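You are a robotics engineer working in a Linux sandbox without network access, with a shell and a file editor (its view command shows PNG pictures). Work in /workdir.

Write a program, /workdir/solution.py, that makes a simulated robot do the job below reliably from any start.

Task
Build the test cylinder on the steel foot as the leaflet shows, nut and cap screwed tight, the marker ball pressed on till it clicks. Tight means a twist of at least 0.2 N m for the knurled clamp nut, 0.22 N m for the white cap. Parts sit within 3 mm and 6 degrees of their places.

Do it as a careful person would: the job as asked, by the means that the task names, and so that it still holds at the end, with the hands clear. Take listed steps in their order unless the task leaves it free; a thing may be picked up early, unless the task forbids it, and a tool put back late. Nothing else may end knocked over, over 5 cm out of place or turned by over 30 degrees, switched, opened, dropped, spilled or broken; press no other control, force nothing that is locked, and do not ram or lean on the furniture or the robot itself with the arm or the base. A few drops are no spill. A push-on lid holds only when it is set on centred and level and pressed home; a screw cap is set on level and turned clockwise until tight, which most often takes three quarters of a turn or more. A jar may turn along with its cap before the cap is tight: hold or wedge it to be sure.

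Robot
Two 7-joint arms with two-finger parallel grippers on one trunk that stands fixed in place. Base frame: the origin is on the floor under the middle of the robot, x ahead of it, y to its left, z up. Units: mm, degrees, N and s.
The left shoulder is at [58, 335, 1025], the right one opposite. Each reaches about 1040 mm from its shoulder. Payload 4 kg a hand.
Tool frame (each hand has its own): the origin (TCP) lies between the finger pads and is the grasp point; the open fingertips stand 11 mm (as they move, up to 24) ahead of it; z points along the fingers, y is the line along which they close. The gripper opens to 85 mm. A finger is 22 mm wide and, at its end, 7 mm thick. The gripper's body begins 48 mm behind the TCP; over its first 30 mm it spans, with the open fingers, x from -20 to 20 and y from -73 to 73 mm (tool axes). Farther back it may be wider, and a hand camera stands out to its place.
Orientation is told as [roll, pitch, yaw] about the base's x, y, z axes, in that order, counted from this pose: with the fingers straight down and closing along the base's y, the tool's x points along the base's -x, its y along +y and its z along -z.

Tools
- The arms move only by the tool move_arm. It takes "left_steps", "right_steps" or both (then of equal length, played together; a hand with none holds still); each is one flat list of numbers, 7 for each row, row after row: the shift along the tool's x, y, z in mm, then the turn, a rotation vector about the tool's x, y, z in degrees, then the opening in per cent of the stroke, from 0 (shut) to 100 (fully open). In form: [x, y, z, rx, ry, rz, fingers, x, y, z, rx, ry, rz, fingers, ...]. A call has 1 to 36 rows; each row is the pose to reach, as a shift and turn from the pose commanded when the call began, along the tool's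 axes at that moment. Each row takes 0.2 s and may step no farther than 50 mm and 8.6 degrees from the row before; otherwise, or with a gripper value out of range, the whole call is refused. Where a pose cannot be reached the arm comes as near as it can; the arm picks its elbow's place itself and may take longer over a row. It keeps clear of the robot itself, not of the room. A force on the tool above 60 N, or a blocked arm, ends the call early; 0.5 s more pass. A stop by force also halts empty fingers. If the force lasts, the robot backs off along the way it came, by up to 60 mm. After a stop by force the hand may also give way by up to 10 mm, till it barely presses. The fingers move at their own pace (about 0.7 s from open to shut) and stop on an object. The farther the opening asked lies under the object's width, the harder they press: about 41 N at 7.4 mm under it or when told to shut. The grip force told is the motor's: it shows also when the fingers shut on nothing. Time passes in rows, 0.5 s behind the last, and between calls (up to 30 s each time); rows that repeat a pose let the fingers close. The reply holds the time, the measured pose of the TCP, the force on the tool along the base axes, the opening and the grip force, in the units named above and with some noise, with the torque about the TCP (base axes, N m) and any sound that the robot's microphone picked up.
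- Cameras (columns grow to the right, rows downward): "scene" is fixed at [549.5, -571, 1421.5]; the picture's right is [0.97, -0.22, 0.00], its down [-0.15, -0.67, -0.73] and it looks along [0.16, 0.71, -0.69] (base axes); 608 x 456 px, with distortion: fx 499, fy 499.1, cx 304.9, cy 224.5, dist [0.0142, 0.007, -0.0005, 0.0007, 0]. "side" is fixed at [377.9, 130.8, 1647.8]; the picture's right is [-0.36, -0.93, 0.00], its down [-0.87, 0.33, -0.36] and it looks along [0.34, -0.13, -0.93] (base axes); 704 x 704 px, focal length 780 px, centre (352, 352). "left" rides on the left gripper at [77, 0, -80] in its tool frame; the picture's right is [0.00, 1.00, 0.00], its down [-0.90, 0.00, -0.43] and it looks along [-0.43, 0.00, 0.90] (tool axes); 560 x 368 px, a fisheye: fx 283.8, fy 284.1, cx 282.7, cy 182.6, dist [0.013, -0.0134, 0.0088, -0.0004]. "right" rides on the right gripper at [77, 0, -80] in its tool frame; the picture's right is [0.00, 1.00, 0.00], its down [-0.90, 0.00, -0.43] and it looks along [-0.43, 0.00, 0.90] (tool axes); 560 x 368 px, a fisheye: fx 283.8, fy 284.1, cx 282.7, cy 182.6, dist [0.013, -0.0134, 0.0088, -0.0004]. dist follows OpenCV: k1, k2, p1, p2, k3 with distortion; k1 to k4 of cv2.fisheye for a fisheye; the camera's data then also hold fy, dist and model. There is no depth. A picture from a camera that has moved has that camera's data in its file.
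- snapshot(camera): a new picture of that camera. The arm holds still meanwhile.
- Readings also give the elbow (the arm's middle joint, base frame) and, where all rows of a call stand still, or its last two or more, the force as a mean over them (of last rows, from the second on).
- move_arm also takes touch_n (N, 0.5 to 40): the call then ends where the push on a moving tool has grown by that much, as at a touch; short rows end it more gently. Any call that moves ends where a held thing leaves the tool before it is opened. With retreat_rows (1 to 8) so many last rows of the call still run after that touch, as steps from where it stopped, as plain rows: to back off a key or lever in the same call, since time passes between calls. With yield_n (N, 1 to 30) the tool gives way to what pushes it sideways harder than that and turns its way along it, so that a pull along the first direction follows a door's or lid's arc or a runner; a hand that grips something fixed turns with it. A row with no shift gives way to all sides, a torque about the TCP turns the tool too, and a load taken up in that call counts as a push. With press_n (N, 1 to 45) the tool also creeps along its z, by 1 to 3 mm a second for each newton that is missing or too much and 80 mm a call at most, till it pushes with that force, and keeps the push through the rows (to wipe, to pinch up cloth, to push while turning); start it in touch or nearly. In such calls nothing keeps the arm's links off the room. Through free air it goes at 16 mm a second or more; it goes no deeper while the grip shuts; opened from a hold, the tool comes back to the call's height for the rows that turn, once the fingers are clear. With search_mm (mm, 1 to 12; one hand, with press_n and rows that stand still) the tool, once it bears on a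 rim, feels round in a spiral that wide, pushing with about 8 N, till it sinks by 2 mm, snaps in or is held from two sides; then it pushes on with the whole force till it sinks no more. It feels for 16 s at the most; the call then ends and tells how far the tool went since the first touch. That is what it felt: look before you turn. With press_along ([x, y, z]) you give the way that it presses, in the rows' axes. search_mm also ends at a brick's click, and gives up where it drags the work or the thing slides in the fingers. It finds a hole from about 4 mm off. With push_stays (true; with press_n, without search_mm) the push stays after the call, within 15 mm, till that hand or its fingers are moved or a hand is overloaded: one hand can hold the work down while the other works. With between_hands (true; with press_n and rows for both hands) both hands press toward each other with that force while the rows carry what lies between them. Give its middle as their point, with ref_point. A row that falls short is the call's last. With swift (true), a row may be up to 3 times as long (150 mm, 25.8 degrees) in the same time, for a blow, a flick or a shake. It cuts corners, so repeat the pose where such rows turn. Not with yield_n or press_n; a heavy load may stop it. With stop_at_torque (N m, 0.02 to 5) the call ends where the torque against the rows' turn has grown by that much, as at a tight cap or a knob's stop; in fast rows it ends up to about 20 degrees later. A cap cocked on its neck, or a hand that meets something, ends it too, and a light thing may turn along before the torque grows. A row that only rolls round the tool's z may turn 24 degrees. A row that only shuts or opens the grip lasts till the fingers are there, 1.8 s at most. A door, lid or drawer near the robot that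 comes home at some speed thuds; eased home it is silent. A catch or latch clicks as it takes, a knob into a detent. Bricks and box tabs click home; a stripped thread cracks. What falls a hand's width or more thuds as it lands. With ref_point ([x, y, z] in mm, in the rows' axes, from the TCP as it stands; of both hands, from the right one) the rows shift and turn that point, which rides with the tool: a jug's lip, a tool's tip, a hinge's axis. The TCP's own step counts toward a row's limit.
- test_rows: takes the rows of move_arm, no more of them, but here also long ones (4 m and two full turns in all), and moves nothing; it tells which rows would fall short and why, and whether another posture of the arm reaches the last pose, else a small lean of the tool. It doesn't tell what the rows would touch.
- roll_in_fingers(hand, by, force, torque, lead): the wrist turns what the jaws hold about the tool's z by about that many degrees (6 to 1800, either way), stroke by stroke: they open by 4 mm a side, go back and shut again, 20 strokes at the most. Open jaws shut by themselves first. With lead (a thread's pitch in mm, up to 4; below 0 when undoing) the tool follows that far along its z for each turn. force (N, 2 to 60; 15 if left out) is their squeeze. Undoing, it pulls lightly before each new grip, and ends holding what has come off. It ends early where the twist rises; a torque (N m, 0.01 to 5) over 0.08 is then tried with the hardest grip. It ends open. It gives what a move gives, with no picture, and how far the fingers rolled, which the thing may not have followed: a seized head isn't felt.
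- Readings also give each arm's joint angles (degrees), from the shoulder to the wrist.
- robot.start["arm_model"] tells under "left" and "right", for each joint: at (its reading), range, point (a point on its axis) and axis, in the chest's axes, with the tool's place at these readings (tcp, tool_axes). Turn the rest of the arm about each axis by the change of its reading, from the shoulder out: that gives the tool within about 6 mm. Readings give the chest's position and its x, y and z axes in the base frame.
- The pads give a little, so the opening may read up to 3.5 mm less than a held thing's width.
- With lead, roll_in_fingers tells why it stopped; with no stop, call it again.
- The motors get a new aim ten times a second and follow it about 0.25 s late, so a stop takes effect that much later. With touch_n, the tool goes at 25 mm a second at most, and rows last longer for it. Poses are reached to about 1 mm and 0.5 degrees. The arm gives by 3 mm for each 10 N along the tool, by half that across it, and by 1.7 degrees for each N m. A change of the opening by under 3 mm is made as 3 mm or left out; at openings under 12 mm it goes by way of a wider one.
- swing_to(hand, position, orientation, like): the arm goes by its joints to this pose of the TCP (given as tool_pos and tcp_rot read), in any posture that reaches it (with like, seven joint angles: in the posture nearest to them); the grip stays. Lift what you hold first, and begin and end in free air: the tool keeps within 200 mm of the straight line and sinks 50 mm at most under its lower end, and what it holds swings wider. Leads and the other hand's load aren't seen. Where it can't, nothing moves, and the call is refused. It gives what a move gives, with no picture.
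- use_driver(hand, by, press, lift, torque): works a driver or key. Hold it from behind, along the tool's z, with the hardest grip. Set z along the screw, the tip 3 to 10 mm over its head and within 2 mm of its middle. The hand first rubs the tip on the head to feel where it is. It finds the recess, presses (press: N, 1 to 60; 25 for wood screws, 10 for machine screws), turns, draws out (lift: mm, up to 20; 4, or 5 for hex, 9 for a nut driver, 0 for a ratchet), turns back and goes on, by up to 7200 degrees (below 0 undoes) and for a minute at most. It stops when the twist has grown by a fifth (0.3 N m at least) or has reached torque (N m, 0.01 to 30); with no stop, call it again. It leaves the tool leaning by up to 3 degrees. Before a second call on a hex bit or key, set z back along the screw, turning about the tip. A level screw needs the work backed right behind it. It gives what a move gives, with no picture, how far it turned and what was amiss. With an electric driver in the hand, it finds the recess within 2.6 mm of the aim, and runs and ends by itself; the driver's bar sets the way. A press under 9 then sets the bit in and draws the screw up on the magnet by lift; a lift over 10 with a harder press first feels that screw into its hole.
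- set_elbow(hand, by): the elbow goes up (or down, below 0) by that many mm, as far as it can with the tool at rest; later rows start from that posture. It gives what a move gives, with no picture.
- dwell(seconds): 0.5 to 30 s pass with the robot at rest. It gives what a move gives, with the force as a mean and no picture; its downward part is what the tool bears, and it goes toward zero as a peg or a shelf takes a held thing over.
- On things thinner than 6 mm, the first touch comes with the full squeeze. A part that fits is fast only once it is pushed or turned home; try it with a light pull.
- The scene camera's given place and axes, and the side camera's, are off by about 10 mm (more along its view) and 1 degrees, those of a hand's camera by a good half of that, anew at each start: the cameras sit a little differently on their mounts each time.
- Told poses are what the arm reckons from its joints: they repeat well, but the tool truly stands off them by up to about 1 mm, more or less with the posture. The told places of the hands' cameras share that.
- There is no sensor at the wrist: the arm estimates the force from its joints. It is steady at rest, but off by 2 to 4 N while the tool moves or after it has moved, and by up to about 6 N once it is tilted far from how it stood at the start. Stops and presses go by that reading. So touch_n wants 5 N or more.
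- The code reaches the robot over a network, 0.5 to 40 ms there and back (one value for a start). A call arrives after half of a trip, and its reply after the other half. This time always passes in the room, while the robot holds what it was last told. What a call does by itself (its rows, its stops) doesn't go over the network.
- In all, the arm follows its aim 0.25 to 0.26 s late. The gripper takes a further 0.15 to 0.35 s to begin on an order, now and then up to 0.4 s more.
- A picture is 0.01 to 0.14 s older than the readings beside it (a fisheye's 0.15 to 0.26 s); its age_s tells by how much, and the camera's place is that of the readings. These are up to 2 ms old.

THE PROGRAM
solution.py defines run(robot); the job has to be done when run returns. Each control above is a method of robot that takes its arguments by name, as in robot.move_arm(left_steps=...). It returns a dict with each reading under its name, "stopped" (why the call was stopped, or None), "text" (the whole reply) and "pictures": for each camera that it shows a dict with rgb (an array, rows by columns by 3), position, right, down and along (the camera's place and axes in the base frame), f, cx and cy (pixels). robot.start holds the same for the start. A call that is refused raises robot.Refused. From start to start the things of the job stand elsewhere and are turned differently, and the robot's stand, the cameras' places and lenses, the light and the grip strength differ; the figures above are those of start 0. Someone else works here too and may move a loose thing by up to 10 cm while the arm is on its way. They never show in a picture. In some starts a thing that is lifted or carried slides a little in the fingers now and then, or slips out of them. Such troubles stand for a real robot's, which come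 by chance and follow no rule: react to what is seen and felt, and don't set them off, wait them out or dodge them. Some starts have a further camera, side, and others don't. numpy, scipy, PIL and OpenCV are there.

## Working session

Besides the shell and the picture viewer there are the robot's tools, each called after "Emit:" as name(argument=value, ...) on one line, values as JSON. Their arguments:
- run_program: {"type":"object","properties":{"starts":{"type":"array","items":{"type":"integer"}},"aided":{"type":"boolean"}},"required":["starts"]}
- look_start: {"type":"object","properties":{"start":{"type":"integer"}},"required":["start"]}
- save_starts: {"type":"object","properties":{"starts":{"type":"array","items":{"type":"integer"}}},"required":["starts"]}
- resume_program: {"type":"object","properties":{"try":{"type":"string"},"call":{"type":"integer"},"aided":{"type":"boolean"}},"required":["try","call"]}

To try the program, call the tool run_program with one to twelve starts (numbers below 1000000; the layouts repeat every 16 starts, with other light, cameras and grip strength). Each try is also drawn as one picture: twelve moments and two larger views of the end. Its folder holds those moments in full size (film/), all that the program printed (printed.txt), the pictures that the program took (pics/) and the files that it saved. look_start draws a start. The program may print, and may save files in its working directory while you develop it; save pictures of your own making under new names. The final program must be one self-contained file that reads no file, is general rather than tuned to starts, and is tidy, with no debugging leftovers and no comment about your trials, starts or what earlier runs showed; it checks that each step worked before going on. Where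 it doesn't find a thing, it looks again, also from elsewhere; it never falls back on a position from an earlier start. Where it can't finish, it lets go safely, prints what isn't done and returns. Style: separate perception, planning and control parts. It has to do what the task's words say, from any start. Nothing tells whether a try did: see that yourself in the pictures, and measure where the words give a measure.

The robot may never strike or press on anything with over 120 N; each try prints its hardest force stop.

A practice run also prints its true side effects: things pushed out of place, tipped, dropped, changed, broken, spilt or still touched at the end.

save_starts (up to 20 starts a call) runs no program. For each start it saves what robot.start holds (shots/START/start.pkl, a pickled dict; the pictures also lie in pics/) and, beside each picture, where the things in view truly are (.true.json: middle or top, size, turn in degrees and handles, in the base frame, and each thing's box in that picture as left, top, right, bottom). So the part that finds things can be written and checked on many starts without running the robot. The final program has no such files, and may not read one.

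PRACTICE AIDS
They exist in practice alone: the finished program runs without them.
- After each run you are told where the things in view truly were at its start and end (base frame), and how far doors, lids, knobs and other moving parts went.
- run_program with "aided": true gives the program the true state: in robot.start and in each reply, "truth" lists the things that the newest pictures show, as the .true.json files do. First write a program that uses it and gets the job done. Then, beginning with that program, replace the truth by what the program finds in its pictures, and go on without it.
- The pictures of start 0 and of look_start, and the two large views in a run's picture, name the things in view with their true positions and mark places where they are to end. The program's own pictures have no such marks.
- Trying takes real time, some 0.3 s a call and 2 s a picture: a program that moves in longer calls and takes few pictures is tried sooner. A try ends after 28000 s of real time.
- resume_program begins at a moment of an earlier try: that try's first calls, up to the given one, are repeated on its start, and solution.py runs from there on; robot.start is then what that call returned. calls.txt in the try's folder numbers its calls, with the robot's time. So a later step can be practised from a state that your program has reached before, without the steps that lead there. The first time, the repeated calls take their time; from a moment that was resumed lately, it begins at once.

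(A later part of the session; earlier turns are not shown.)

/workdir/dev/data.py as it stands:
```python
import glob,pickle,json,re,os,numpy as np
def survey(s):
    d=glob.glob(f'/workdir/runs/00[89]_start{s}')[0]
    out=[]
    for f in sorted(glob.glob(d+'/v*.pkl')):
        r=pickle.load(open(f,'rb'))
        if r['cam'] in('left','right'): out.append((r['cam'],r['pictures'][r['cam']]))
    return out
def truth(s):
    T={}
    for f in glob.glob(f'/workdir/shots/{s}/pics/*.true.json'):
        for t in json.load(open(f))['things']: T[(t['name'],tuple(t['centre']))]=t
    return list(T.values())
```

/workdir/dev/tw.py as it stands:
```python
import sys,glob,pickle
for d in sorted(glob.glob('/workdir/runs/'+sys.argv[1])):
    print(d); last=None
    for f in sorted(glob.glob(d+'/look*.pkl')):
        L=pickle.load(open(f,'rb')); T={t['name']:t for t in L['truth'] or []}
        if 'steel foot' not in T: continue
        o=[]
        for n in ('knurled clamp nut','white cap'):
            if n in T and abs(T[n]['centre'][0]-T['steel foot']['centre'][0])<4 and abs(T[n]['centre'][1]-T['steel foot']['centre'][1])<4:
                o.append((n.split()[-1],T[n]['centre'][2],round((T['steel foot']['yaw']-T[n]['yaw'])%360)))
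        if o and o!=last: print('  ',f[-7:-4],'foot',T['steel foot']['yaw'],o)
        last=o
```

View /tmp/a.png

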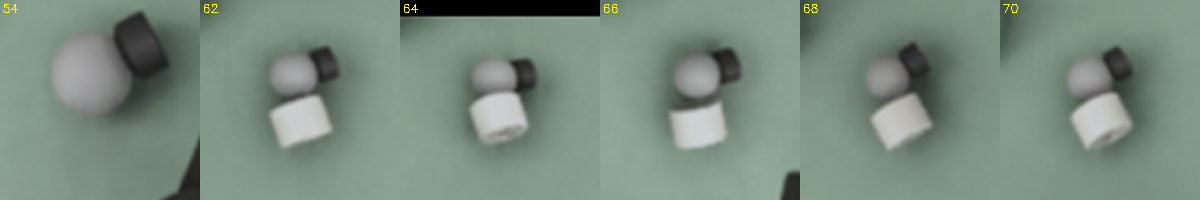

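```bash
cd /workdir && grep -h -B3 "left the tool" runs/010_start3/log.txt runs/015_start7/log.txt runs/017_start13/log.txt | grep -E "^  #.* t=" | sed -E 's/ n([0-9]+) \[[^]]*\]/ n\1/; s/ r\[[^]]*\] F.* w/ w/; s/q\[[^]]*\]//' | cut -c1-130 | grep -B1 "left the" | head -20; grep -h roll_in runs/017_start12/log.txt | sed -E 's/\|.*STOP/STOP/; s/\| .*\] \[/ [/' | cut -c1-260; python3 dev/tw.py '017_start12' | head; python3 - <<'E'
import sys; sys.path.insert(0,'/workdir/dev')
from data import *
print([[t['centre'][:2] for t in truth(s) if t['name']=='steel foot'][0] for s in range(16)])
print(min(t['centre'][0] for s in range(16) for t in truth(s)))
E
```

```text
  #221 t=367.7  | l n2 p[644.8,-224.9,930.0] w51.9 g44.2  ["left joints allow a turn about the tool's z of: [220.0, -220.0]"]
  #222 t=369.1  | l n13 p[636.4,-213.8,1066.6] w0.0 g2.1  STOP<stopped in row 4 (left hand): the held thing left the tool; the com
--
  #303 t=525.2  | l n0 p[582.1,-71.9,762.2] w51.6 g17.7  ["right joints allow a turn about the tool's z of: [360.0, -20.0]"]
  #304 t=529.7  | l n0 p[582.2,-70.7,762.3] w51.9 g16.0  STOP<stopped in row 11 (right hand): the held thing left the tool; the co
  #235 t=390.1  | r n2 p[763.5,-8.5,830.3] w51.4 g39.5  ["right joints allow a turn about the tool's z of: [350.0, -350.0]"]
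  #236 t=391.9  | r n8 p[637.8,88.4,912.0] w0.0 g27.4  STOP<stopped in row 5 (right hand): the held thing left the tool; the comma
  #315 t=546.6  | r n2 p[691.5,-317.5,826.0] w24.8 g39.5  ["right joints allow a turn about the tool's z of: [340.0, -60.0]"]
  #316 t=548.2  | r n19 p[658.2,-172.4,873.3] w0.0 g26.7  STOP<stopped in row 6 (right hand): the held thing left the tool; the co
--
  #39 t=51.3  | r n1 p[650.7,140.1,766.6] w37.4 g33.8  ["right joints allow a turn about the tool's z of: [280.0, -140.0]"]
  #40 t=52.4  | r n2 p[650.3,139.8,826.5] w26.6 g0.0  STOP<stopped in row 2 (right hand): the held thing left the tool; the comman
  #289 t=472.2 roll_in_fingers{'hand': 'left', 'by': 360, 'torque': 0.21, 'lead': 1.25} STOP<the twist at the wrist rose to the torque asked for> ['fingers rolled: 144.0', 'strokes: 4', 'stopped: the twist at the wrist rose to the torque asked for']
/workdir/runs/017_start12
   239 foot -94.0 [('nut', 910.0, 222)]
   245 foot -94.0 [('nut', 880.0, 222)]
   318 foot -91.0 [('nut', 872.0, 250)]
[[648.0, 148.0], [650.0, 67.0], [674.0, 436.0], [591.0, -80.0], [560.0, 176.0], [686.0, 58.0], [586.0, -45.0], [668.0, 198.0], [601.0, -89.0], [590.0, 249.0], [659.0, -50.0], [722.0, -134.0], [614.0, 54.0], [562.0, 81.0], [633.0, 445.0], [551.0, 262.0]]
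539.0
```

```bash
cd /workdir; ls; ls src dev; wc -l src/*; cat src/a_head.py src/b_view.py
```

```text
dev
pics
runs
shots
solution.py
src
start0
dev:
build.sh
camlib.py
data.py
drop.py
dv.py
e1.py
e2.py
e3.py
e4.py
e5.py
e6.py
e7.py
ed.py
lg.py
lk.py
mock.py
mont.py
pr.py
res.py
sp.py
st.py
tw.py
wrap.py
xlib.py
xplan.py
xtr.py

src:
a_head.py
b_view.py
c_spot.py
d_world.py
e_plan.py
f_arms.py
g_job.py
  199 src/a_head.py
  221 src/b_view.py
  250 src/c_spot.py
  203 src/d_world.py
  296 src/e_plan.py
  199 src/f_arms.py
  471 src/g_job.py
 1839 total
"""Builds the test cylinder on its steel foot.

The file has four parts: the kit's and the hand's geometry, perception (pictures to poses),
planning (poses to grasps and ways) and control (the arms, and the steps of the job).
Lengths are in mm and angles in degrees, in the robot's base frame unless said otherwise.
"""
from contextlib import suppress
from dataclasses import dataclass
from functools import lru_cache

import cv2
import numpy as np
from scipy.optimize import least_squares, linear_sum_assignment
from scipy.spatial.transform import Rotation

# ======================================================================================
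# Geometry
# ======================================================================================

UP = np.array([0.0, 0.0, 1.0])
SIDES = {"left": 1, "right": -1}
NOMINAL_TABLE = 740.0           # only seeds the calibration, which measures the table's height


def unit(v):
    return np.asarray(v, float) / np.linalg.norm(v)


def level(heading):
    """The level unit vector with this heading."""
    return np.array([np.cos(np.radians(heading)), np.sin(np.radians(heading)), 0.0])


def heading_of(v):
    return float(np.degrees(np.arctan2(v[1], v[0])))


def wrap(angle):
    return (angle + 180.0) % 360.0 - 180.0


def turn(rotvec):
    return Rotation.from_rotvec(rotvec, degrees=True).as_matrix()


def rotvec_of(matrix):
    return Rotation.from_matrix(matrix).as_rotvec(degrees=True)


def angle_between(a, b):
    return float(np.degrees(np.arctan2(np.linalg.norm(np.cross(a, b)), np.dot(a, b))))


def lean(heading, tilt):
    """Tool axes with the fingers `tilt` off straight down toward `heading`, the camera on top."""
    c, s = np.cos(np.radians(tilt)), np.sin(np.radians(tilt))
    x, z = c * level(heading) + s * UP, s * level(heading) - c * UP
    return np.column_stack([x, np.cross(z, x), z])


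def facing(axes):
    """The heading of a tool whose fingers close along a level line."""
    return heading_of(axes[:, 1]) + 90.0


def axes_about(axis):
    """Some right-handed axes whose z is `axis`."""
    x = unit(np.cross(UP if abs(axis[2]) < 0.9 else [0.0, 1.0, 0.0], axis))
    return np.column_stack([x, np.cross(axis, x), axis])


@dataclass(frozen=True)
class Pose:
    """A place and a set of axes (the columns of `axes`)."""
    place: np.ndarray
    axes: np.ndarray

    def to_base(self, points):
        return np.asarray(points, float) @ self.axes.T + self.place

    def to_own(self, points):
        return (np.asarray(points, float) - self.place) @ self.axes

    def shifted(self, by):
        return Pose(self.place + by, self.axes)

    def times(self, other):
        return Pose(self.to_base(other.place), self.axes @ other.axes)

    def inverse(self):
        return Pose(-self.place @ self.axes, self.axes.T)


def standing(x, y, z):
    """The pose of an upright part. A part's z is its axis, its origin the middle of its underside."""
    return Pose(np.array([x, y, z], float), np.eye(3))


@dataclass(frozen=True)
class Shape:
    """A solid of revolution: cylinders (radius, bottom, top), a bore and a sphere (radius, centre)."""
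    tiers: tuple
    bore: float = 0.0
    sphere: tuple = ()

    @property
    def radius(self):
        return max([tier[0] for tier in self.tiers] + list(self.sphere[:1]))

    @property
    def height(self):
        return max([tier[2] for tier in self.tiers] + [sum(self.sphere)])

    def raised(self, by):
        return tuple((r, low + by, high + by) for r, low, high in self.tiers)


@dataclass(frozen=True)
class Thread:
    pitch: float
    travel: float               # from resting on the thread's start to seated
    grip_height: float          # where the fingertips take it to turn it
    twist: float                # the N m that the wrist has to feel
    overrun: tuple              # how far the hand turns on after that: with a weak grip, with a strong one


@dataclass(frozen=True)
class Kind:
    name: str
    shape: Shape
    hue: str                    # the colour class of its pixels
    shade: tuple                # its top's brightness over the table's: least, most
    grip_height: float = 2.0    # where the low corner of the pads takes it
    stances: tuple = (90, 0)    # how its axis rises when it is at rest: as laid out, and after a fall
    support: float = 0.5        # the share of its outline that shows as edges, at least
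    thread: Thread = None

    @property
    def width(self):
        return 2 * self.shape.radius

    @property
    def reversible(self):
        return len(self.shape.tiers) == 1 and not self.shape.sphere


def ring(diameter, height):
    return Shape(((diameter / 2, 0.0, height),), bore=4.5)


ANY_SHADE = (0.0, 9.0)
FOOT = Kind("steel foot", Shape(((26.0, 0.0, 18.0), (21.5, 18.0, 26.0), (4.0, 26.0, 132.0), (2.5, 132.0, 153.0))),
            "plain", (0.6, 9.0), grip_height=3.0, stances=(90,), support=0.4)
BRASS = Kind("brass weight", ring(38, 15), "yellow", ANY_SHADE)
WHITE = Kind("white spacer", ring(28, 20), "plain", (1.1, 9.0))
RED = Kind("red damper", ring(38, 14), "red", ANY_SHADE)
BLUE = Kind("blue logger", ring(38, 20), "blue", ANY_SHADE)
BLACK = Kind("black spacer", ring(24, 15), "plain", (0.0, 0.55))
# The fingers slip on the nut long before its thread suffers, and it gains a little while they do.
NUT = Kind("knurled clamp nut", Shape(((9.0, 0.0, 5.0), (13.0, 5.0, 15.0)), bore=4.2), "plain", (0.6, 9.0),
           stances=(90, 0, 39, -90), thread=Thread(1.25, 7.3, 5.0, twist=0.21, overrun=(1300, 200)))
SLEEVE = Kind("wooden sleeve", Shape(((26.0, 0.0, 136.0),), bore=22.0), "yellow", ANY_SHADE, grip_height=108.0)
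CAP = Kind("white cap", Shape(((21.5, 0.0, 7.0), (26.0, 7.0, 22.0), (3.0, 22.0, 30.0))), "plain", (1.1, 9.0),
           grip_height=8.0, stances=(90, 0, -71), thread=Thread(0.8, 3.2, 9.0, twist=0.3, overrun=(20, 20)))
BALL = Kind("marker ball", Shape(((9.0, 0.0, 10.0),), sphere=(12.5, 22.5)), "plain", (0.6, 1.3),
            stances=(9, 90), support=0.35)
KINDS = (FOOT, BRASS, WHITE, RED, BLUE, BLACK, NUT, SLEEVE, CAP, BALL)

# The leaflet's steps: each part, and how high over the foot's underside it ends.
LEAFLET = ((FOOT, 0), (BRASS, 26), (WHITE, 41), (RED, 61), (BLUE, 75), (BLACK, 95), (BRASS, 110),
           (NUT, 125), (SLEEVE, 18), (CAP, 147), (BALL, 169))

FULL_OPENING = 85.0


def fingertip(width):
    """How far the fingertips stand ahead of the TCP at this opening; the fingers swing on an arc."""
    return 24.2 - 57.15 * (1 - np.sqrt(1 - ((width / 2 - 6) / 57.15) ** 2))


def finger_boxes(width):
    """Both fingers as boxes (x range, y range, z range) in the tool frame."""
    tip, y = fingertip(width), width / 2
    return [box for s in (1, -1) for box in (
        ((-11, 11), (s * y, s * (y + 8)), (tip - 38, tip)),
        ((-8, 8), (s * y, s * (y + 12)), (tip - 30, tip - 14)),
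        ((-13.5, 13.5), (s * y, s * (y + 17)), (tip - 44, tip - 30)),
        ((-13.5, 13.5), (s * y, s * (y + 32)), (-75, tip - 44)),
        ((-20, 20), (s * y, s * (y + 14)), (-75, tip - 40)))]


def box_surface(box, step):
    grid = np.stack(np.meshgrid(*[np.linspace(a, b, int(abs(b - a) / step) + 2) for a, b in box],
                                indexing="ij"), -1)
    outer = np.ones(grid.shape[:3], bool)
    outer[1:-1, 1:-1, 1:-1] = False
    return grid[outer]


# ======================================================================================
# Perception
# ======================================================================================

TABLE_RGB = np.array([136.0, 160.0, 143.0])     # pictures are balanced so that the table has this colour


class View:
    """A hand camera's picture, with the place of the camera and of the hand."""

    def __init__(self, picture, side, tool, width, mount=None):
        self.side, self.tool, self.width = side, tool, width
        axes = np.column_stack([picture["right"], picture["down"], picture["along"]])
        told = Pose(np.array(picture["position"], float), Rotation.from_matrix(axes).as_matrix())
        self.told_mount = tool.inverse().times(told)
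        self.focal = np.array([picture["f"], picture["fy"]])
        self.centre = np.array([picture["cx"], picture["cy"]])
        self.lens = np.array(picture["dist"], float)
        self.size = np.array(picture["rgb"].shape[1::-1])
        self.set_mount(mount)
        self._classify(cv2.GaussianBlur(picture["rgb"].astype(np.float32), (0, 0), 0.6))

    def set_mount(self, mount):
        """Takes in the camera's true pose in the tool frame, if that is known, and masks the fingers."""
        self.camera = self.tool.times(mount or self.told_mount)
        margin = 1.5 if mount else 3.0
        self.hidden = np.zeros(self.size[::-1], np.uint8)
        for box in finger_boxes(self.width):
            grown = [(min(a) - margin, max(a) + margin) for a in box]
            pixels = self.project(self.tool.to_base(box_surface(grown, 12)))
            cv2.fillConvexPoly(self.hidden, cv2.convexHull(np.round(pixels).astype(np.int32)), 1)

    def _bend(self, angle):
        return angle * (1 + sum(k * angle ** (2 * i + 2) for i, k in enumerate(self.lens)))

    def project(self, points, camera=None):
        q = (camera or self.camera).to_own(points)
        r = np.maximum(np.hypot(q[..., 0], q[..., 1]), 1e-9)
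        return q[..., :2] * (self._bend(np.arctan2(r, q[..., 2])) / r)[..., None] * self.focal + self.centre

    def on_level(self, pixels, z):
        """Where the rays through these pixels meet the level `z`; far away if they don't."""
        q = (np.asarray(pixels, float) - self.centre) / self.focal
        r = np.maximum(np.linalg.norm(q, axis=-1, keepdims=True), 1e-9)
        angle = r.copy()
        for _ in range(3):
            angle -= self._bend(angle) - r
        rays = np.concatenate([q / r * np.sin(angle), np.cos(angle)], -1) @ self.camera.axes.T
        return self.camera.place + rays * (z - self.camera.place[2]) / np.minimum(rays[..., 2:], -1e-3)

    def shows(self, pixels, border=2):
        """Which of these pixels lie in the picture and clear of the fingers."""
        inside = np.all((pixels >= border) & (pixels < self.size - 1 - border), axis=-1)
        return inside & (self.at(self.hidden, pixels) == 0)

    def at(self, layer, pixels):
        index = np.clip(np.round(pixels), 0, self.size - 1).astype(int)
        return layer[index[..., 1], index[..., 0]]

    def _classify(self, rgb):
        """Balances the colours on the table and sorts the pixels into colour classes."""
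        def chroma(image):
            log = np.log(image + 8)
            return log[..., 1] - (log[..., 0] + log[..., 2]) / 2, log[..., 0] - log[..., 2]

        green, warm = chroma(rgb)
        lit = (rgb[..., 1] > 60) & (rgb.max(-1) < 253) & (self.hidden == 0) & (abs(warm) < 0.5) & (green < 0.3)
        table = lit & (green > np.percentile(green[lit], 88) - 0.04) if lit.any() else ~lit
        self.rgb = rgb * (TABLE_RGB / np.median(rgb[table], axis=0)).astype(np.float32)
        green, warm = chroma(self.rgb)
        green, warm = green - chroma(TABLE_RGB)[0], warm - chroma(TABLE_RGB)[1]
        table = (np.hypot(green, warm / 2) < 0.06) & (self.rgb[..., 1] > 70)
        weight = cv2.blur(table.astype(np.float32), (61, 61)) + 1e-3
        around = (cv2.blur(self.rgb[..., 1] * table, (61, 61)) + 1e-3 * TABLE_RGB[1]) / weight
        self.shade = (self.rgb.mean(-1) / around).astype(np.float32)
        self.table = table & (self.shade > 0.5)
        red, blue = (warm > 0.4) & (green < -0.33), (warm < -0.3) & (self.shade > 0.25)
        yellow = (warm > 0.3) & ~red
        self.hues = {"red": red, "blue": blue, "yellow": yellow, "plain": ~(self.table | red | blue | yellow)}


# ---------- outlines of solids, and their fit to a picture's edges ----------

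def circle(radius, z, count):
    """Points on a circle about the z axis, and their tangents."""
    a = np.arange(count) * 2 * np.pi / count
    return (np.column_stack([radius * np.cos(a), radius * np.sin(a), np.full(count, z)]),
            np.column_stack([-np.sin(a), np.cos(a), np.zeros(count)]))


def hidden_by(shape, points, eye):
    """Which points the solid hides from the eye, all in the solid's frame."""
    ray = eye - points
    hidden = np.zeros(len(points), bool)
    rise = np.where(abs(ray[:, 2]) < 1e-6, 1e-6, ray[:, 2])
    nearest = -(points[:, :2] * ray[:, :2]).sum(1) / np.maximum((ray[:, :2] ** 2).sum(1), 1e-9)
    for radius, low, high in shape.tiers:
        t = np.sort([(low + 0.1 - points[:, 2]) / rise, (high - 0.1 - points[:, 2]) / rise], axis=0).clip(0, 1)
        first, last, closest = (np.linalg.norm(points[:, :2] + ray[:, :2] * at[:, None], axis=1)
                                for at in (t[0], t[1], nearest.clip(t[0], t[1])))
        through = np.maximum(first, last) < (shape.bore + 0.1 if 0 < shape.bore < radius else 0.0)
        hidden |= (t[1] > t[0]) & (closest < radius - 0.1) & ~through
    if shape.sphere:
        offset = shape.sphere[1] * UP - points
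        t = ((offset * ray).sum(1) / (ray ** 2).sum(1)).clip(0, 1)
        hidden |= np.linalg.norm(offset - ray * t[:, None], axis=1) < shape.sphere[0] - 0.1
    return hidden


def pad_edges():
    """The edges of the fully open finger pads that the hand's camera sees, in the tool frame."""
    edges = [((-11.0, 42.6, -22), (-11.0, 42.6, 4)), ((-6, 42.6, 10.4), (6, 42.6, 10.4)),
             ((11, 44.0, -24), (11, 44.0, 4)), ((11, 49.2, -24), (11, 49.2, -4)),
             ((11, 45, -27.2), (11, 48, -27.2)), ((11, 43.5, 6.8), (11, 48, 6.8))]
    edges = np.concatenate([edges, np.multiply(edges, (1, -1, 1))]) + (0.0, 0.45, 0.0)
    return (np.vstack([np.linspace(a, b, 12) for a, b in edges]),
            np.repeat([unit(b - a) for a, b in edges], 12, axis=0))


def outline(shape, eye):
    """Points on the edges of a solid that the eye sees, and their tangents, in the solid's frame."""
    if not isinstance(shape, Shape):
        return shape            # edges that are given as they are
    pieces = []
    away, toward = np.hypot(eye[0], eye[1]), np.arctan2(eye[1], eye[0])
    for radius, low, high in shape.tiers:
        pieces += [circle(radius, z, int(12 + 2 * radius)) for z in (low, high)]
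        heights = np.arange(low + 1.5, high - 1, 4.0)
        for sign in (1, -1) if away > 1.2 * radius else ():
            a = toward + sign * np.arccos(radius / away)
            line = radius * np.array([np.cos(a), np.sin(a), 0]) + heights[:, None] * UP
            pieces.append((line, np.tile(UP, (len(line), 1))))
    if shape.bore:
        pieces += [circle(shape.bore, z, int(12 + 2 * shape.bore)) for z in (0.0, shape.height)]
    if shape.sphere:
        radius, centre = shape.sphere[0], shape.sphere[1] * UP
        sine = radius / np.linalg.norm(eye - centre)
        points, tangents = circle(radius * np.sqrt(1 - sine ** 2), radius * sine, 44)
        axes = axes_about(unit(eye - centre))
        pieces.append((points @ axes.T + centre, tangents @ axes.T))
    points, tangents = map(np.vstack, zip(*pieces))
    seen = ~hidden_by(shape, points, eye)
    return points[seen], tangents[seen]


def freedom(shifts=(), turns=(), about=np.zeros(3)):
    """The ways in which a pose may be wrong: shifts and turns (about a point), each as long as is likely."""
    rows = [(*shift, 0, 0, 0) for shift in shifts]
    rows += [(*np.cross(about, np.radians(axis)), *axis) for axis in turns]
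    return np.array(rows, float)


def moved(pose, twist):
    return Pose(turn(twist[3:]) @ pose.place + twist[:3], turn(twist[3:]) @ pose.axes)


SLIDE = freedom([(10, 0, 0), (0, 10, 0)])


@dataclass
class Fit:
    pose: Pose
    support: float      # the share of the seen outline that lies on an edge
    seen: float         # the share of the outline that the picture shows


def edge_profiles(view, shape, pose, reach, blockers):
    """The picture's edge strength across the outline, at offsets of up to `reach` pixels."""
    points, tangents = outline(shape, pose.to_own(view.camera.place))
    pixels = view.project(pose.to_base(points))
    along = view.project(pose.to_base(points + 0.1 * tangents)) - pixels
    normals = along[:, ::-1] * (1, -1) / np.maximum(np.linalg.norm(along, axis=1, keepdims=True), 1e-9)
    shown = view.shows(pixels) | (not isinstance(shape, Shape))
    for other, its_pose in blockers:
        shown &= ~hidden_by(other, its_pose.to_own(pose.to_base(points)), its_pose.to_own(view.camera.place))
    if shown.sum() < 8:
        return None
    points, pixels, normals = points[shown], pixels[shown], normals[shown]
    offsets = np.arange(-reach - 1, reach + 1.01, 0.25)
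    grid = (pixels[:, None] + offsets[:, None] * normals[:, None]).astype(np.float32)
    colours = cv2.remap(view.rgb, grid, None, cv2.INTER_CUBIC, borderMode=cv2.BORDER_REPLICATE)
    strength = np.linalg.norm(colours[:, 4:] - colours[:, :-4], axis=2)
    return points, normals, offsets[2:-2], strength, shown.mean()


def fit_outline(view, shape, pose, ways=SLIDE, reach=5.0, blockers=()):
    """Moves a solid, in the given ways, till its outline lies on the picture's edges."""
    start, amounts, support, seen = pose, np.zeros(len(ways)), 0.0, 0.0
    for stage, width in enumerate((reach, 2.0, 1.5, 1.5)):
        profiles = edge_profiles(view, shape, pose, width, blockers)
        if profiles is None:
            return Fit(pose, 0.0, 0.0)
        points, normals, offsets, strength, seen = profiles
        pixels = view.project(pose.to_base(points))
        slopes = np.column_stack([((view.project(moved(pose, 0.01 * way).to_base(points)) - pixels)
                                   * normals).sum(1) / 0.01 for way in ways])
        if stage == 0:
            steps = np.linspace(-reach, reach, min(int(4 * reach) + 1, 73))
            shifts = np.stack(np.meshgrid(steps, steps), -1).reshape(-1, 2)
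            index = np.round((shifts @ normals.T - offsets[0]) * 4).clip(0, len(offsets) - 1).astype(int)
            votes = (strength / (strength + 25))[np.arange(len(points)), index].sum(1)
            misses, weights = normals @ shifts[votes.argmax()], np.ones(len(points))
        else:
            before, here, after = strength[:, :-2], strength[:, 1:-1], strength[:, 2:]
            peaks = (here >= before) & (here > after)
            worth = peaks * here / (here + 25) * np.exp(-0.5 * (offsets[1:-1] / width) ** 2)
            best = np.arange(len(points)), worth.argmax(1)
            curve = np.minimum(before[best] - 2 * here[best] + after[best], -1e-6)
            misses = offsets[1:-1][best[1]] + (0.125 * (before[best] - after[best]) / curve).clip(-0.2, 0.2)
            weights = peaks[best] * here[best] ** 2 / (here[best] ** 2 + 15 ** 2)
            support = float(np.mean(peaks[best] * (here[best] > 8) * (abs(misses) < 1.0)))
        step = np.zeros(len(ways))
        for _ in range(4):
            trust = weights / (1 + ((misses - slopes @ step) / 0.7) ** 2) / 1.5 ** 2 if stage else weights
            step = np.linalg.solve((slopes.T * trust) @ slopes + np.eye(len(ways)),
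                                   (slopes.T * trust) @ misses - amounts)
        amounts += step
        pose = moved(start, amounts @ ways)
    return Fit(pose, support, seen)
```

```bash
cd /workdir; cat src/c_spot.py src/d_world.py
```

```text
# ---------- finding and naming the parts ----------

def middle(kind, pose):
    return pose.to_base((kind.shape.sphere[1] if kind.shape.sphere else kind.shape.height / 2) * UP)


def resting(kind, x, y, table, rise=90, heading=0.0):
    """A part at rest with its middle over (x, y). Its axis rises by `rise` toward `heading`."""
    shape, c, s = kind.shape, np.cos(np.radians(rise)), np.sin(np.radians(rise))
    depths = [radius * c - z * s for radius, low, high in shape.tiers for z in (low, high)]
    depths += [shape.sphere[0] - shape.sphere[1] * s] if shape.sphere else []
    pose = Pose(np.array([x, y, table + max(depths)]), axes_about(c * level(heading) + s * UP))
    return pose.shifted((pose.place - middle(kind, pose)) * (1, 1, 0))


def settled(kind, pose, table):
    """The resting pose that is nearest to a pose."""
    axis = pose.axes[:, 2]
    rise = min(kind.stances, key=lambda stance: abs(90 - stance - angle_between(axis, UP)))
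    return resting(kind, *middle(kind, pose)[:2], table, rise, heading_of(axis))


def is_upright(pose):
    return pose.axes[2, 2] > 0.9


def is_plumb(pose):
    return abs(pose.axes[2, 2]) > 0.99


def table_ways(kind, pose):
    """How a part at rest on the table may differ from this pose."""
    return SLIDE if is_plumb(pose) else freedom([(10, 0, 0), (0, 10, 0)], [20 * UP], middle(kind, pose))


def hull_of(pixels):
    return cv2.convexHull(np.asarray(pixels, np.float32))


def centroid(hull):
    moments = cv2.moments(hull)
    return np.array([moments["m10"], moments["m01"]]) / max(moments["m00"], 1e-6)


def silhouette(view, kind, pose):
    """The convex outline of a part. A rod mirrors the table, so it is left out."""
    points = [circle(r, z, 20)[0] for r, low, high in kind.shape.tiers if r > 5 for z in (low, high)]
    if kind.shape.sphere:
        points.append(outline(Shape((), sphere=kind.shape.sphere), pose.to_own(view.camera.place))[0])
    return hull_of(view.project(pose.to_base(np.vstack(points))))


def blobs(view, table):
    """The patches of one colour class that could be a part, as (class, convex outline)."""
    for hue, mask in view.hues.items():
        mask = cv2.morphologyEx(mask.astype(np.uint8), cv2.MORPH_OPEN, np.ones((3, 3), np.uint8))
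        if hue == "blue":       # bridges the logger's label
            mask = cv2.morphologyEx(mask, cv2.MORPH_CLOSE, np.ones((7, 7), np.uint8))
        for contour in cv2.findContours(mask, cv2.RETR_LIST, cv2.CHAIN_APPROX_NONE)[0]:
            pixels = contour[:, 0]
            if cv2.contourArea(contour, True) > -60 or pixels.min() < 1 or np.any(pixels.max(0) > view.size - 2):
                continue
            hull = hull_of(pixels)
            distance = np.linalg.norm(view.on_level(centroid(hull), table) - view.camera.place)
            if distance < 600 and cv2.contourArea(hull) < (170 * view.focal[0] / distance) ** 2:
                yield hue, hull


def lay_on_blob(view, kind, hull, table, rise=90, heading=0.0):
    """The resting pose in which a part covers a blob best, and their overlap."""
    pose = resting(kind, 0, 0, table, rise, heading)
    height = min(middle(kind, pose)[2], table + 13) if kind is FOOT else middle(kind, pose)[2]
    aim = view.on_level(centroid(hull), height)
    pose = pose.shifted(aim * (1, 1, 0))
    for _ in range(2):
        pose = pose.shifted(aim - view.on_level(centroid(silhouette(view, kind, pose)), height))
    model = silhouette(view, kind, pose)
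    areas = cv2.contourArea(hull), cv2.contourArea(model)
    shared = min(cv2.intersectConvexConvex(hull, model)[0], *areas)
    return pose, shared / (sum(areas) - shared)


def shade_at(view, pose, points):
    return float(np.median(view.at(view.shade, view.project(pose.to_base(points)))))


def face_points(kind, pose):
    """Points of a part, in its frame, that an eye above it sees on its main surface."""
    shape, upward = kind.shape, pose.axes[2, 2]
    if shape.sphere or abs(upward) < 0.9:
        return circle(2.5, shape.sphere[1] if shape.sphere else shape.height / 2, 6)[0]
    faces = [(radius, z) for radius, low, high in shape.tiers if radius > 5 for z in (low, high)]
    radius, z = max(faces, key=lambda face: upward * face[1])
    return circle((radius + shape.bore) / 2, z, 12)[0]


def is_gone(view, kind, pose):
    """Whether the view shows bare table where a part should be."""
    pixels = view.project(pose.to_base(face_points(kind, pose)))
    return np.mean(view.shows(pixels) & view.at(view.table, pixels)) > 0.8


def has_colour(view, kind, pose):
    points = face_points(kind, pose)
    pixels = view.project(pose.to_base(points))
    return (np.mean(view.at(view.hues[kind.hue], pixels)) > 0.5
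            and 0.8 * kind.shade[0] <= shade_at(view, pose, points) <= 1.3 * kind.shade[1])


def looks_right(view, kind, pose):
    """1 where the brightness of a part's faces is that of its kind, less where it isn't."""
    shape, shade = kind.shape, shade_at(view, pose, face_points(kind, pose))
    if shape.sphere:
        marked = is_plumb(pose) or shade_at(view, pose, circle(2, 3.0, 6)[0]) < 0.55
    elif is_plumb(pose):
        marked = not shape.bore or shade_at(view, pose, circle(1, shape.height * is_upright(pose), 4)[0]) < 0.8 * shade
    else:
        shade, marked = 1.15 * shade, True
    return (1.0 if kind.shade[0] <= shade <= kind.shade[1] else 0.4) * (1.0 if marked else 0.5)


def likely_poses(view, kind, hull, table, rise):
    """The likeliest few poses, with their overlaps, in which a part in this stance covers a blob."""
    def worth(heading):
        pose, overlap = lay_on_blob(view, kind, hull, table, rise, heading)
        return overlap * looks_right(view, kind, pose)

    if abs(rise) == 90:
        return [lay_on_blob(view, kind, hull, table, rise)]
    best = sorted(range(0, 180 if kind.reversible else 360, 30), key=worth)[-1 if kind is BALL else -4:]
    for step in (10, 4):
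        best = [max((heading - step, heading, heading + step), key=worth) for heading in best]
    return [lay_on_blob(view, kind, hull, table, rise, heading) for heading in best]


@dataclass
class Sighting:
    """One blob in one view, with a score and a pose for each kind that it may be."""
    view: View
    guesses: dict

    @property
    def place(self):
        kind = max(self.guesses, key=lambda k: self.guesses[k][0])
        return middle(kind, self.guesses[kind][1])[:2]

    def score(self, kind):
        return self.guesses.get(kind, (0.0,))[0]


def sightings(view, table, kinds=KINDS, fallen=()):
    """All that the view shows of these kinds; the `fallen` ones may rest in any of their stances."""
    found = []
    for hue, hull in blobs(view, table):
        guesses = {}
        for kind in (k for k in kinds if k.hue == hue):
            if lay_on_blob(view, kind, hull, table)[1] < (0.15 if kind in fallen else 0.3):
                continue
            stances = kind.stances if kind in fallen else kind.stances[:1]
            for pose, overlap in (laid for rise in stances for laid in likely_poses(view, kind, hull, table, rise)):
                fit = fit_outline(view, kind.shape, pose, table_ways(kind, pose), 3.0)
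                score = overlap * fit.support * looks_right(view, kind, fit.pose)
                if fit.seen > 0.6 and score > guesses.get(kind, (0.15,))[0]:
                    guesses[kind] = score, fit.pose
        if guesses:
            found.append(Sighting(view, guesses))
    return found


def name_parts(seen, wanted):
    """Groups sightings by place and gives each wanted kind its group, or None."""
    groups = []
    for sighting in sorted(seen, key=lambda s: -max(guess[0] for guess in s.guesses.values())):
        near = [g for g in groups if np.linalg.norm(g[0].place - sighting.place) < 32]
        if not near:
            groups.append([sighting])
        elif all(s.view is not sighting.view for s in near[0]):
            near[0].append(sighting)
    scores = np.array([[sum(s.score(kind) for s in group) / (len(group) + 0.5) for group in groups]
                       for kind in wanted]).reshape(len(wanted), len(groups))
    # Other kits have knobs that are much like the small parts, but this kit lies together.
    sure = [groups[row.argmax()][0].place for kind, row in zip(wanted, scores)
            if kind.shape.radius > 15 and len(row) and row.max() > 0.4]
    if len(sure) > 3:
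        apart = np.array([min(np.linalg.norm(g[0].place - place) for place in sure) for g in groups])
        scores = scores * np.interp(apart, (200, 400), (1.0, 0.6))
    named = [None] * len(wanted)
    for i, j in zip(*linear_sum_assignment(-scores)):
        if scores[i, j] > 0.28:
            named[i] = [s for s in groups[j] if s.score(wanted[i]) > 0.2]
    return named


# ---------- calibration ----------

def mount_from_pads(views):
    """A camera's true pose in the tool frame, judged by the open fingers; or None."""
    best, its_view = Fit(None, 0.0, 0.0), None
    for view in views:
        ways = freedom(10 * np.eye(3), np.eye(3), view.tool.place)
        for depth in sorted(np.arange(-27, 28, 3), key=abs):
            fit = fit_outline(view, pad_edges(), view.tool.shifted(depth * view.camera.axes[:, 2]), ways, 36.0)
            if fit.support > 0.5:
                fit = fit_outline(view, pad_edges(), fit.pose, ways, 3.0)
            if fit.support > best.support:
                best, its_view = fit, view
            if best.support > 0.96:
                break
        if best.support > 0.96:
            break
    return best.pose.inverse().times(its_view.camera) if best.support > 0.8 else None


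def calibrate(tracks, mounts, table, sure):
    """Refines the cameras' mounts and the table's height on parts that several views show.

    `tracks` holds (kind, [(view, pose)]) for parts that stood still; `sure` holds the sides whose mount
    the pads have told. Returns the mounts and the height.
    """
    sides = list(SIDES)
    marks, by_view = [], {}
    for kind, looks in tracks:
        height = kind.shape.sphere[0] if kind is BALL else max(t[2] for t in kind.shape.tiers if t[0] > 5)
        for side in sides:
            own = [(view, middle(kind, pose) if kind is BALL else pose.to_base(height * UP))
                   for view, pose in looks if view.side == side]
            if len(own) > 1:
                for view, point in own:
                    by_view.setdefault(view, []).append((len(marks), view.project(point)))
                marks.append([*np.median([point[:2] for _, point in own], axis=0), height])
    marks = np.array(marks).reshape(-1, 3)
    pads = np.array([0.0, 38.0, 98.0])          # where the pads are in a camera's frame: it turns about them
    likely = np.concatenate([[0.4, 0.4, 0.4, 0.35, 0.15, 0.15] if side in sure
                             else [10, 10, 15, 1, 1, 1] for side in sides] + [[30.0], [0.25] * 3 * len(by_view)])

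    def refined(x):
        return {side: mounts[side].times(Pose(shift + pads - turn(rotvec) @ pads, turn(rotvec)))
                for side, (shift, rotvec) in zip(sides, x[:12].reshape(2, 2, 3))}

    def residuals(x):
        points = marks + np.column_stack([x[len(likely):].reshape(-1, 2), np.full(len(marks), table + x[12])])
        cameras, errors = refined(x), x[13:len(likely)].reshape(-1, 3)
        misses = [view.project(points[[mark for mark, _ in own]], view.tool.times(cameras[view.side]).shifted(error))
                  - [pixel for _, pixel in own] for (view, own), error in zip(by_view.items(), errors)]
        return np.concatenate([miss.ravel() / 0.3 for miss in misses] + [x[:len(likely)] / likely])

    x = least_squares(residuals, np.zeros(len(likely) + 2 * len(marks)), loss="soft_l1", max_nfev=12).x
    return refined(x), table + x[12]


# ---------- what is known of the table and of the parts ----------

ROUNDING = 2.0      # their rounded edges make held parts look this much farther than they are


class TableMap:
    """Where the table top is bare, and how high foreign things (such as the leaflet) may stand on it."""
    CELL = 10.0
    CORNER = np.array([300.0, -900.0])
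    COUNT = (100, 180)

    def __init__(self, views, height, parts):
        self.cells = np.moveaxis(np.indices(self.COUNT), 0, -1) * self.CELL + self.CORNER
        points = np.dstack([self.cells, np.full(self.COUNT, height)])
        bare = np.zeros(self.COUNT, bool)
        for view in views:
            pixels = view.project(points)
            near = np.linalg.norm(points - view.camera.place, axis=-1) < 650
            bare |= near & view.shows(pixels) & view.at(view.table, pixels)
        for part in parts:
            bare |= np.linalg.norm(self.cells - part.place[:2], axis=-1) < part.kind.shape.radius + 15
        bare = cv2.morphologyEx(bare.astype(np.uint8), cv2.MORPH_OPEN, np.ones((3, 3), np.uint8))
        _, labels, sizes, _ = cv2.connectedComponentsWithStats(bare)
        bare = (labels == 1 + sizes[1:, cv2.CC_STAT_AREA].argmax()).astype(np.uint8)
        top = cv2.fillConvexPoly(np.zeros_like(bare), cv2.convexHull(cv2.findNonZero(bare)), 1)
        covered = cv2.morphologyEx(top & (1 - bare), cv2.MORPH_OPEN, np.ones((3, 3), np.uint8))
        depth = self.CELL * cv2.distanceTransform(covered, cv2.DIST_L2, 3)
        self.heights = np.where(covered, height + np.minimum(2.5 * depth, 300), -np.inf)
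        self.bare = cv2.erode(bare, np.ones((3, 3), np.uint8))
        self.room = self.CELL * cv2.distanceTransform(top & (1 - covered), cv2.DIST_L2, 3)

    def at(self, layer, points):
        index = np.round((points[..., :2] - self.CORNER) / self.CELL).clip(0, np.subtract(self.COUNT, 1)).astype(int)
        return layer[index[..., 0], index[..., 1]]


@dataclass(eq=False)
class Part:
    kind: Kind
    seat: float                 # how high over the table it ends
    pose: Pose = None           # None while it isn't known where the part lies
    place: np.ndarray = None    # where its middle was last
    seen_in: View = None
    sought: bool = False        # whether a search has been made since it was last seen
    fell: bool = False

    @property
    def rest(self):
        """How high it stands when it is set on, before any screwing."""
        return self.seat + (self.kind.thread.travel if self.kind.thread else 0.0)

    def set(self, pose, view=None):
        self.pose, self.place, self.seen_in, self.sought = pose, middle(self.kind, pose), view, False


class World:
    """The table, the loose parts, and the assembly: the foot with all that is built on it."""

    def __init__(self):
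        self.table = NOMINAL_TABLE
        self.map = None
        self.parts = [Part(kind, seat) for kind, seat in LEAFLET]
        self.foot = self.parts[0]
        self.built = {}         # part: its height over the table
        self.carried = None

    def loose(self):
        return [part for part in self.parts[1:] if part not in self.built and part is not self.carried]

    def lost(self):
        return [part for part in [self.foot] + self.loose() if part.pose is None]

    def assembly(self, but=None):
        built = [(part.kind, z) for part, z in self.built.items() if part is not but]
        tiers, kinds = FOOT.shape.tiers + sum((kind.shape.raised(z) for kind, z in built), ()), dict(built)
        sphere = (BALL.shape.sphere[0], BALL.shape.sphere[1] + kinds[BALL]) if BALL in kinds else ()
        return Shape(tiers, SLEEVE.shape.bore if SLEEVE in kinds and CAP not in kinds else 0.0, sphere)

    def top(self):
        return self.table + self.assembly().height

    def on_foot(self, height):
        return standing(*self.foot.pose.place[:2], self.table + height)

    def shape_of(self, part):
        return self.assembly() if part is self.foot else part.kind.shape

    def solids(self, but=None):
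        """The shape and pose of all that stands on the table."""
        return [(self.shape_of(part), part.pose) for part in [self.foot] + self.loose()
                if part is not but and part.pose is not None]

    def survey(self, views):
        """Finds the parts, the table's height and the cameras' mounts, which it returns."""
        own = {side: [view for view in views[::-1] if view.side == side] for side in SIDES}
        by_pads = {side: mount_from_pads(own[side]) for side in SIDES}
        mounts = {side: by_pads[side] or own[side][0].told_mount for side in SIDES}
        kinds = [part.kind for part in self.parts]
        for view in views:
            view.set_mount(mounts[view.side])
        named = name_parts([sighting for view in views for sighting in sightings(view, self.table)], kinds)
        tracks = [(kind, [(s.view, s.guesses[kind][1]) for s in group if s.score(kind) > 0.45])
                  for kind, group in zip(kinds, named) if group]
        mounts, self.table = calibrate(tracks, mounts, self.table, [side for side in SIDES if by_pads[side]])
        for view in views:
            view.set_mount(mounts[view.side])
        named = name_parts([sighting for view in views for sighting in sightings(view, self.table)], kinds)
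        for part, group in zip(self.parts, named):
            if group:
                best = max(group, key=lambda sighting: sighting.score(part.kind))
                part.set(best.guesses[part.kind][1])
        return mounts

    def observe(self, view, in_hand=()):
        """Brings the places of all parts that the view shows up to date."""
        doubtful = []
        for part in [self.foot] + self.loose():
            if part.pose is not None and np.linalg.norm(part.place - view.camera.place) < 480:
                fit = fit_outline(view, self.shape_of(part), part.pose, table_ways(part.kind, part.pose), 7.0,
                                  [*self.solids(but=part), *in_hand])
                if fit.seen > 0.4 and fit.support > part.kind.support:
                    part.set(fit.pose, view)
                elif is_gone(view, part.kind, part.pose):
                    part.pose = None
                elif fit.seen > 0.7:
                    doubtful.append(part)
        sought = self.lost() + doubtful
        if self.foot in sought and self.built:
            sought.remove(self.foot)
            self._recognise_assembly(view, in_hand)
        if sought:
            self._recognise(view, sought)

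    def _is_taken(self, place, but):
        return any(np.linalg.norm(part.place[:2] - place) < part.kind.shape.radius + 5
                   for part in [self.foot] + self.loose() if part is not but and part.pose is not None)

    def _recognise(self, view, sought):
        hues = {part.kind.hue for part in sought}
        seen = sightings(view, self.table, [kind for kind in KINDS if kind.hue in hues],
                         [part.kind for part in sought if part.fell])
        for part in sought:
            def worth(sighting):
                score = sighting.score(part.kind)
                if score < 0.85 * max(map(sighting.score, sighting.guesses)) or self._is_taken(sighting.place, part):
                    return 0.0
                if part.place is None:
                    apart = min((np.linalg.norm(sighting.place - other.place[:2]) for other in self.parts
                                 if other.place is not None), default=0.0)
                    return score * np.interp(apart, (200, 400), (1.0, 0.5))
                away = np.linalg.norm(sighting.place - part.place[:2])
                is_foreign = not self.map.at(self.map.bare, sighting.place)
                return 0.0 if is_foreign else score * np.interp(away, (150, 500), (1.0, 0.7))

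            best = max(seen, key=worth, default=None)
            if best and worth(best) > 0.35:
                part.set(best.guesses[part.kind][1], view)

    def _recognise_assembly(self, view, in_hand):
        """Looks for the assembly by its highest coloured part."""
        mark, height = [(part.kind, z) for part, z in self.built.items() if part.kind.hue != "plain"][-1]
        fits = []
        for hue, hull in blobs(view, self.table):
            xy = lay_on_blob(view, mark, hull, self.table + height)[0].place[:2]
            if hue == mark.hue and not self._is_taken(xy, self.foot):
                fits.append(fit_outline(view, self.assembly(), standing(*xy, self.table), SLIDE, 9.0, in_hand))
        best = max((fit for fit in fits if fit.seen > 0.5), key=lambda fit: fit.support, default=None)
        if best and best.support > 0.5:
            self.foot.set(best.pose, view)

    def find_on_foot(self, view, part):
        """The pose of a part that the view shows on the assembly, wherever it sits along the axis; or None."""
        below = self.assembly(but=part)
        blockers = [] if part.kind is SLEEVE else [(below, self.foot.pose)]
        ways = freedom([(0.7, 0, 0), (0, 0.7, 0), 5 * UP])
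        fits = [fit_outline(view, part.kind.shape, self.on_foot(height), ways, 3.0, blockers)
                for height in np.arange(part.seat, below.height + 1, 5.0)]
        fits = [fit for fit in fits if fit.seen > 0.4 and fit.support > 0.5 and has_colour(view, part.kind, fit.pose)]
        return max(fits, key=lambda fit: fit.support).pose if fits else None

    def sight_past(self, view, in_hand):
        """Refines the assembly's place on what shows of it past the sleeve that is held over it."""
        fit = fit_outline(view, self.assembly(), self.foot.pose, freedom([(1, 0, 0), (0, 1, 0)]), 3.0, in_hand)
        if fit.support > 0.5:
            self.foot.set(fit.pose, view)


def hold_in(view, kind, hold):
    """A carried part's pose in the tool frame, as the view shows it; or None. `hold` is how it sat before."""
    x, y, z = view.tool.axes.T
    pose = view.tool.times(hold)
    sight = unit(middle(kind, pose) - view.camera.place)
    still = fit_outline(view, kind.shape, pose, freedom([2 * np.cross(y, sight), y, 0.1 * sight]), 4.0)
    ways = freedom([6 * x, y, 6 * z], [10 * y, 3 * z], middle(kind, pose))
    slid = max((fit_outline(view, kind.shape, pose.shifted(depth * sight), ways, reach)
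                for depth, reach in ((0, 4.0), (0, 16.0), (10, 16.0))), key=lambda fit: fit.support)
    slid.pose = slid.pose.shifted(-ROUNDING * sight)
    shift = middle(kind, slid.pose) - middle(kind, still.pose)
    has_slid = np.linalg.norm(shift) > 2.5 or angle_between(slid.pose.axes[:, 2], pose.axes[:, 2]) > 3
    best = slid if has_slid and shift @ sight > -1.5 and slid.support > still.support + 0.05 else still
    return view.tool.inverse().times(best.pose) if best.support > 0.4 else None
```

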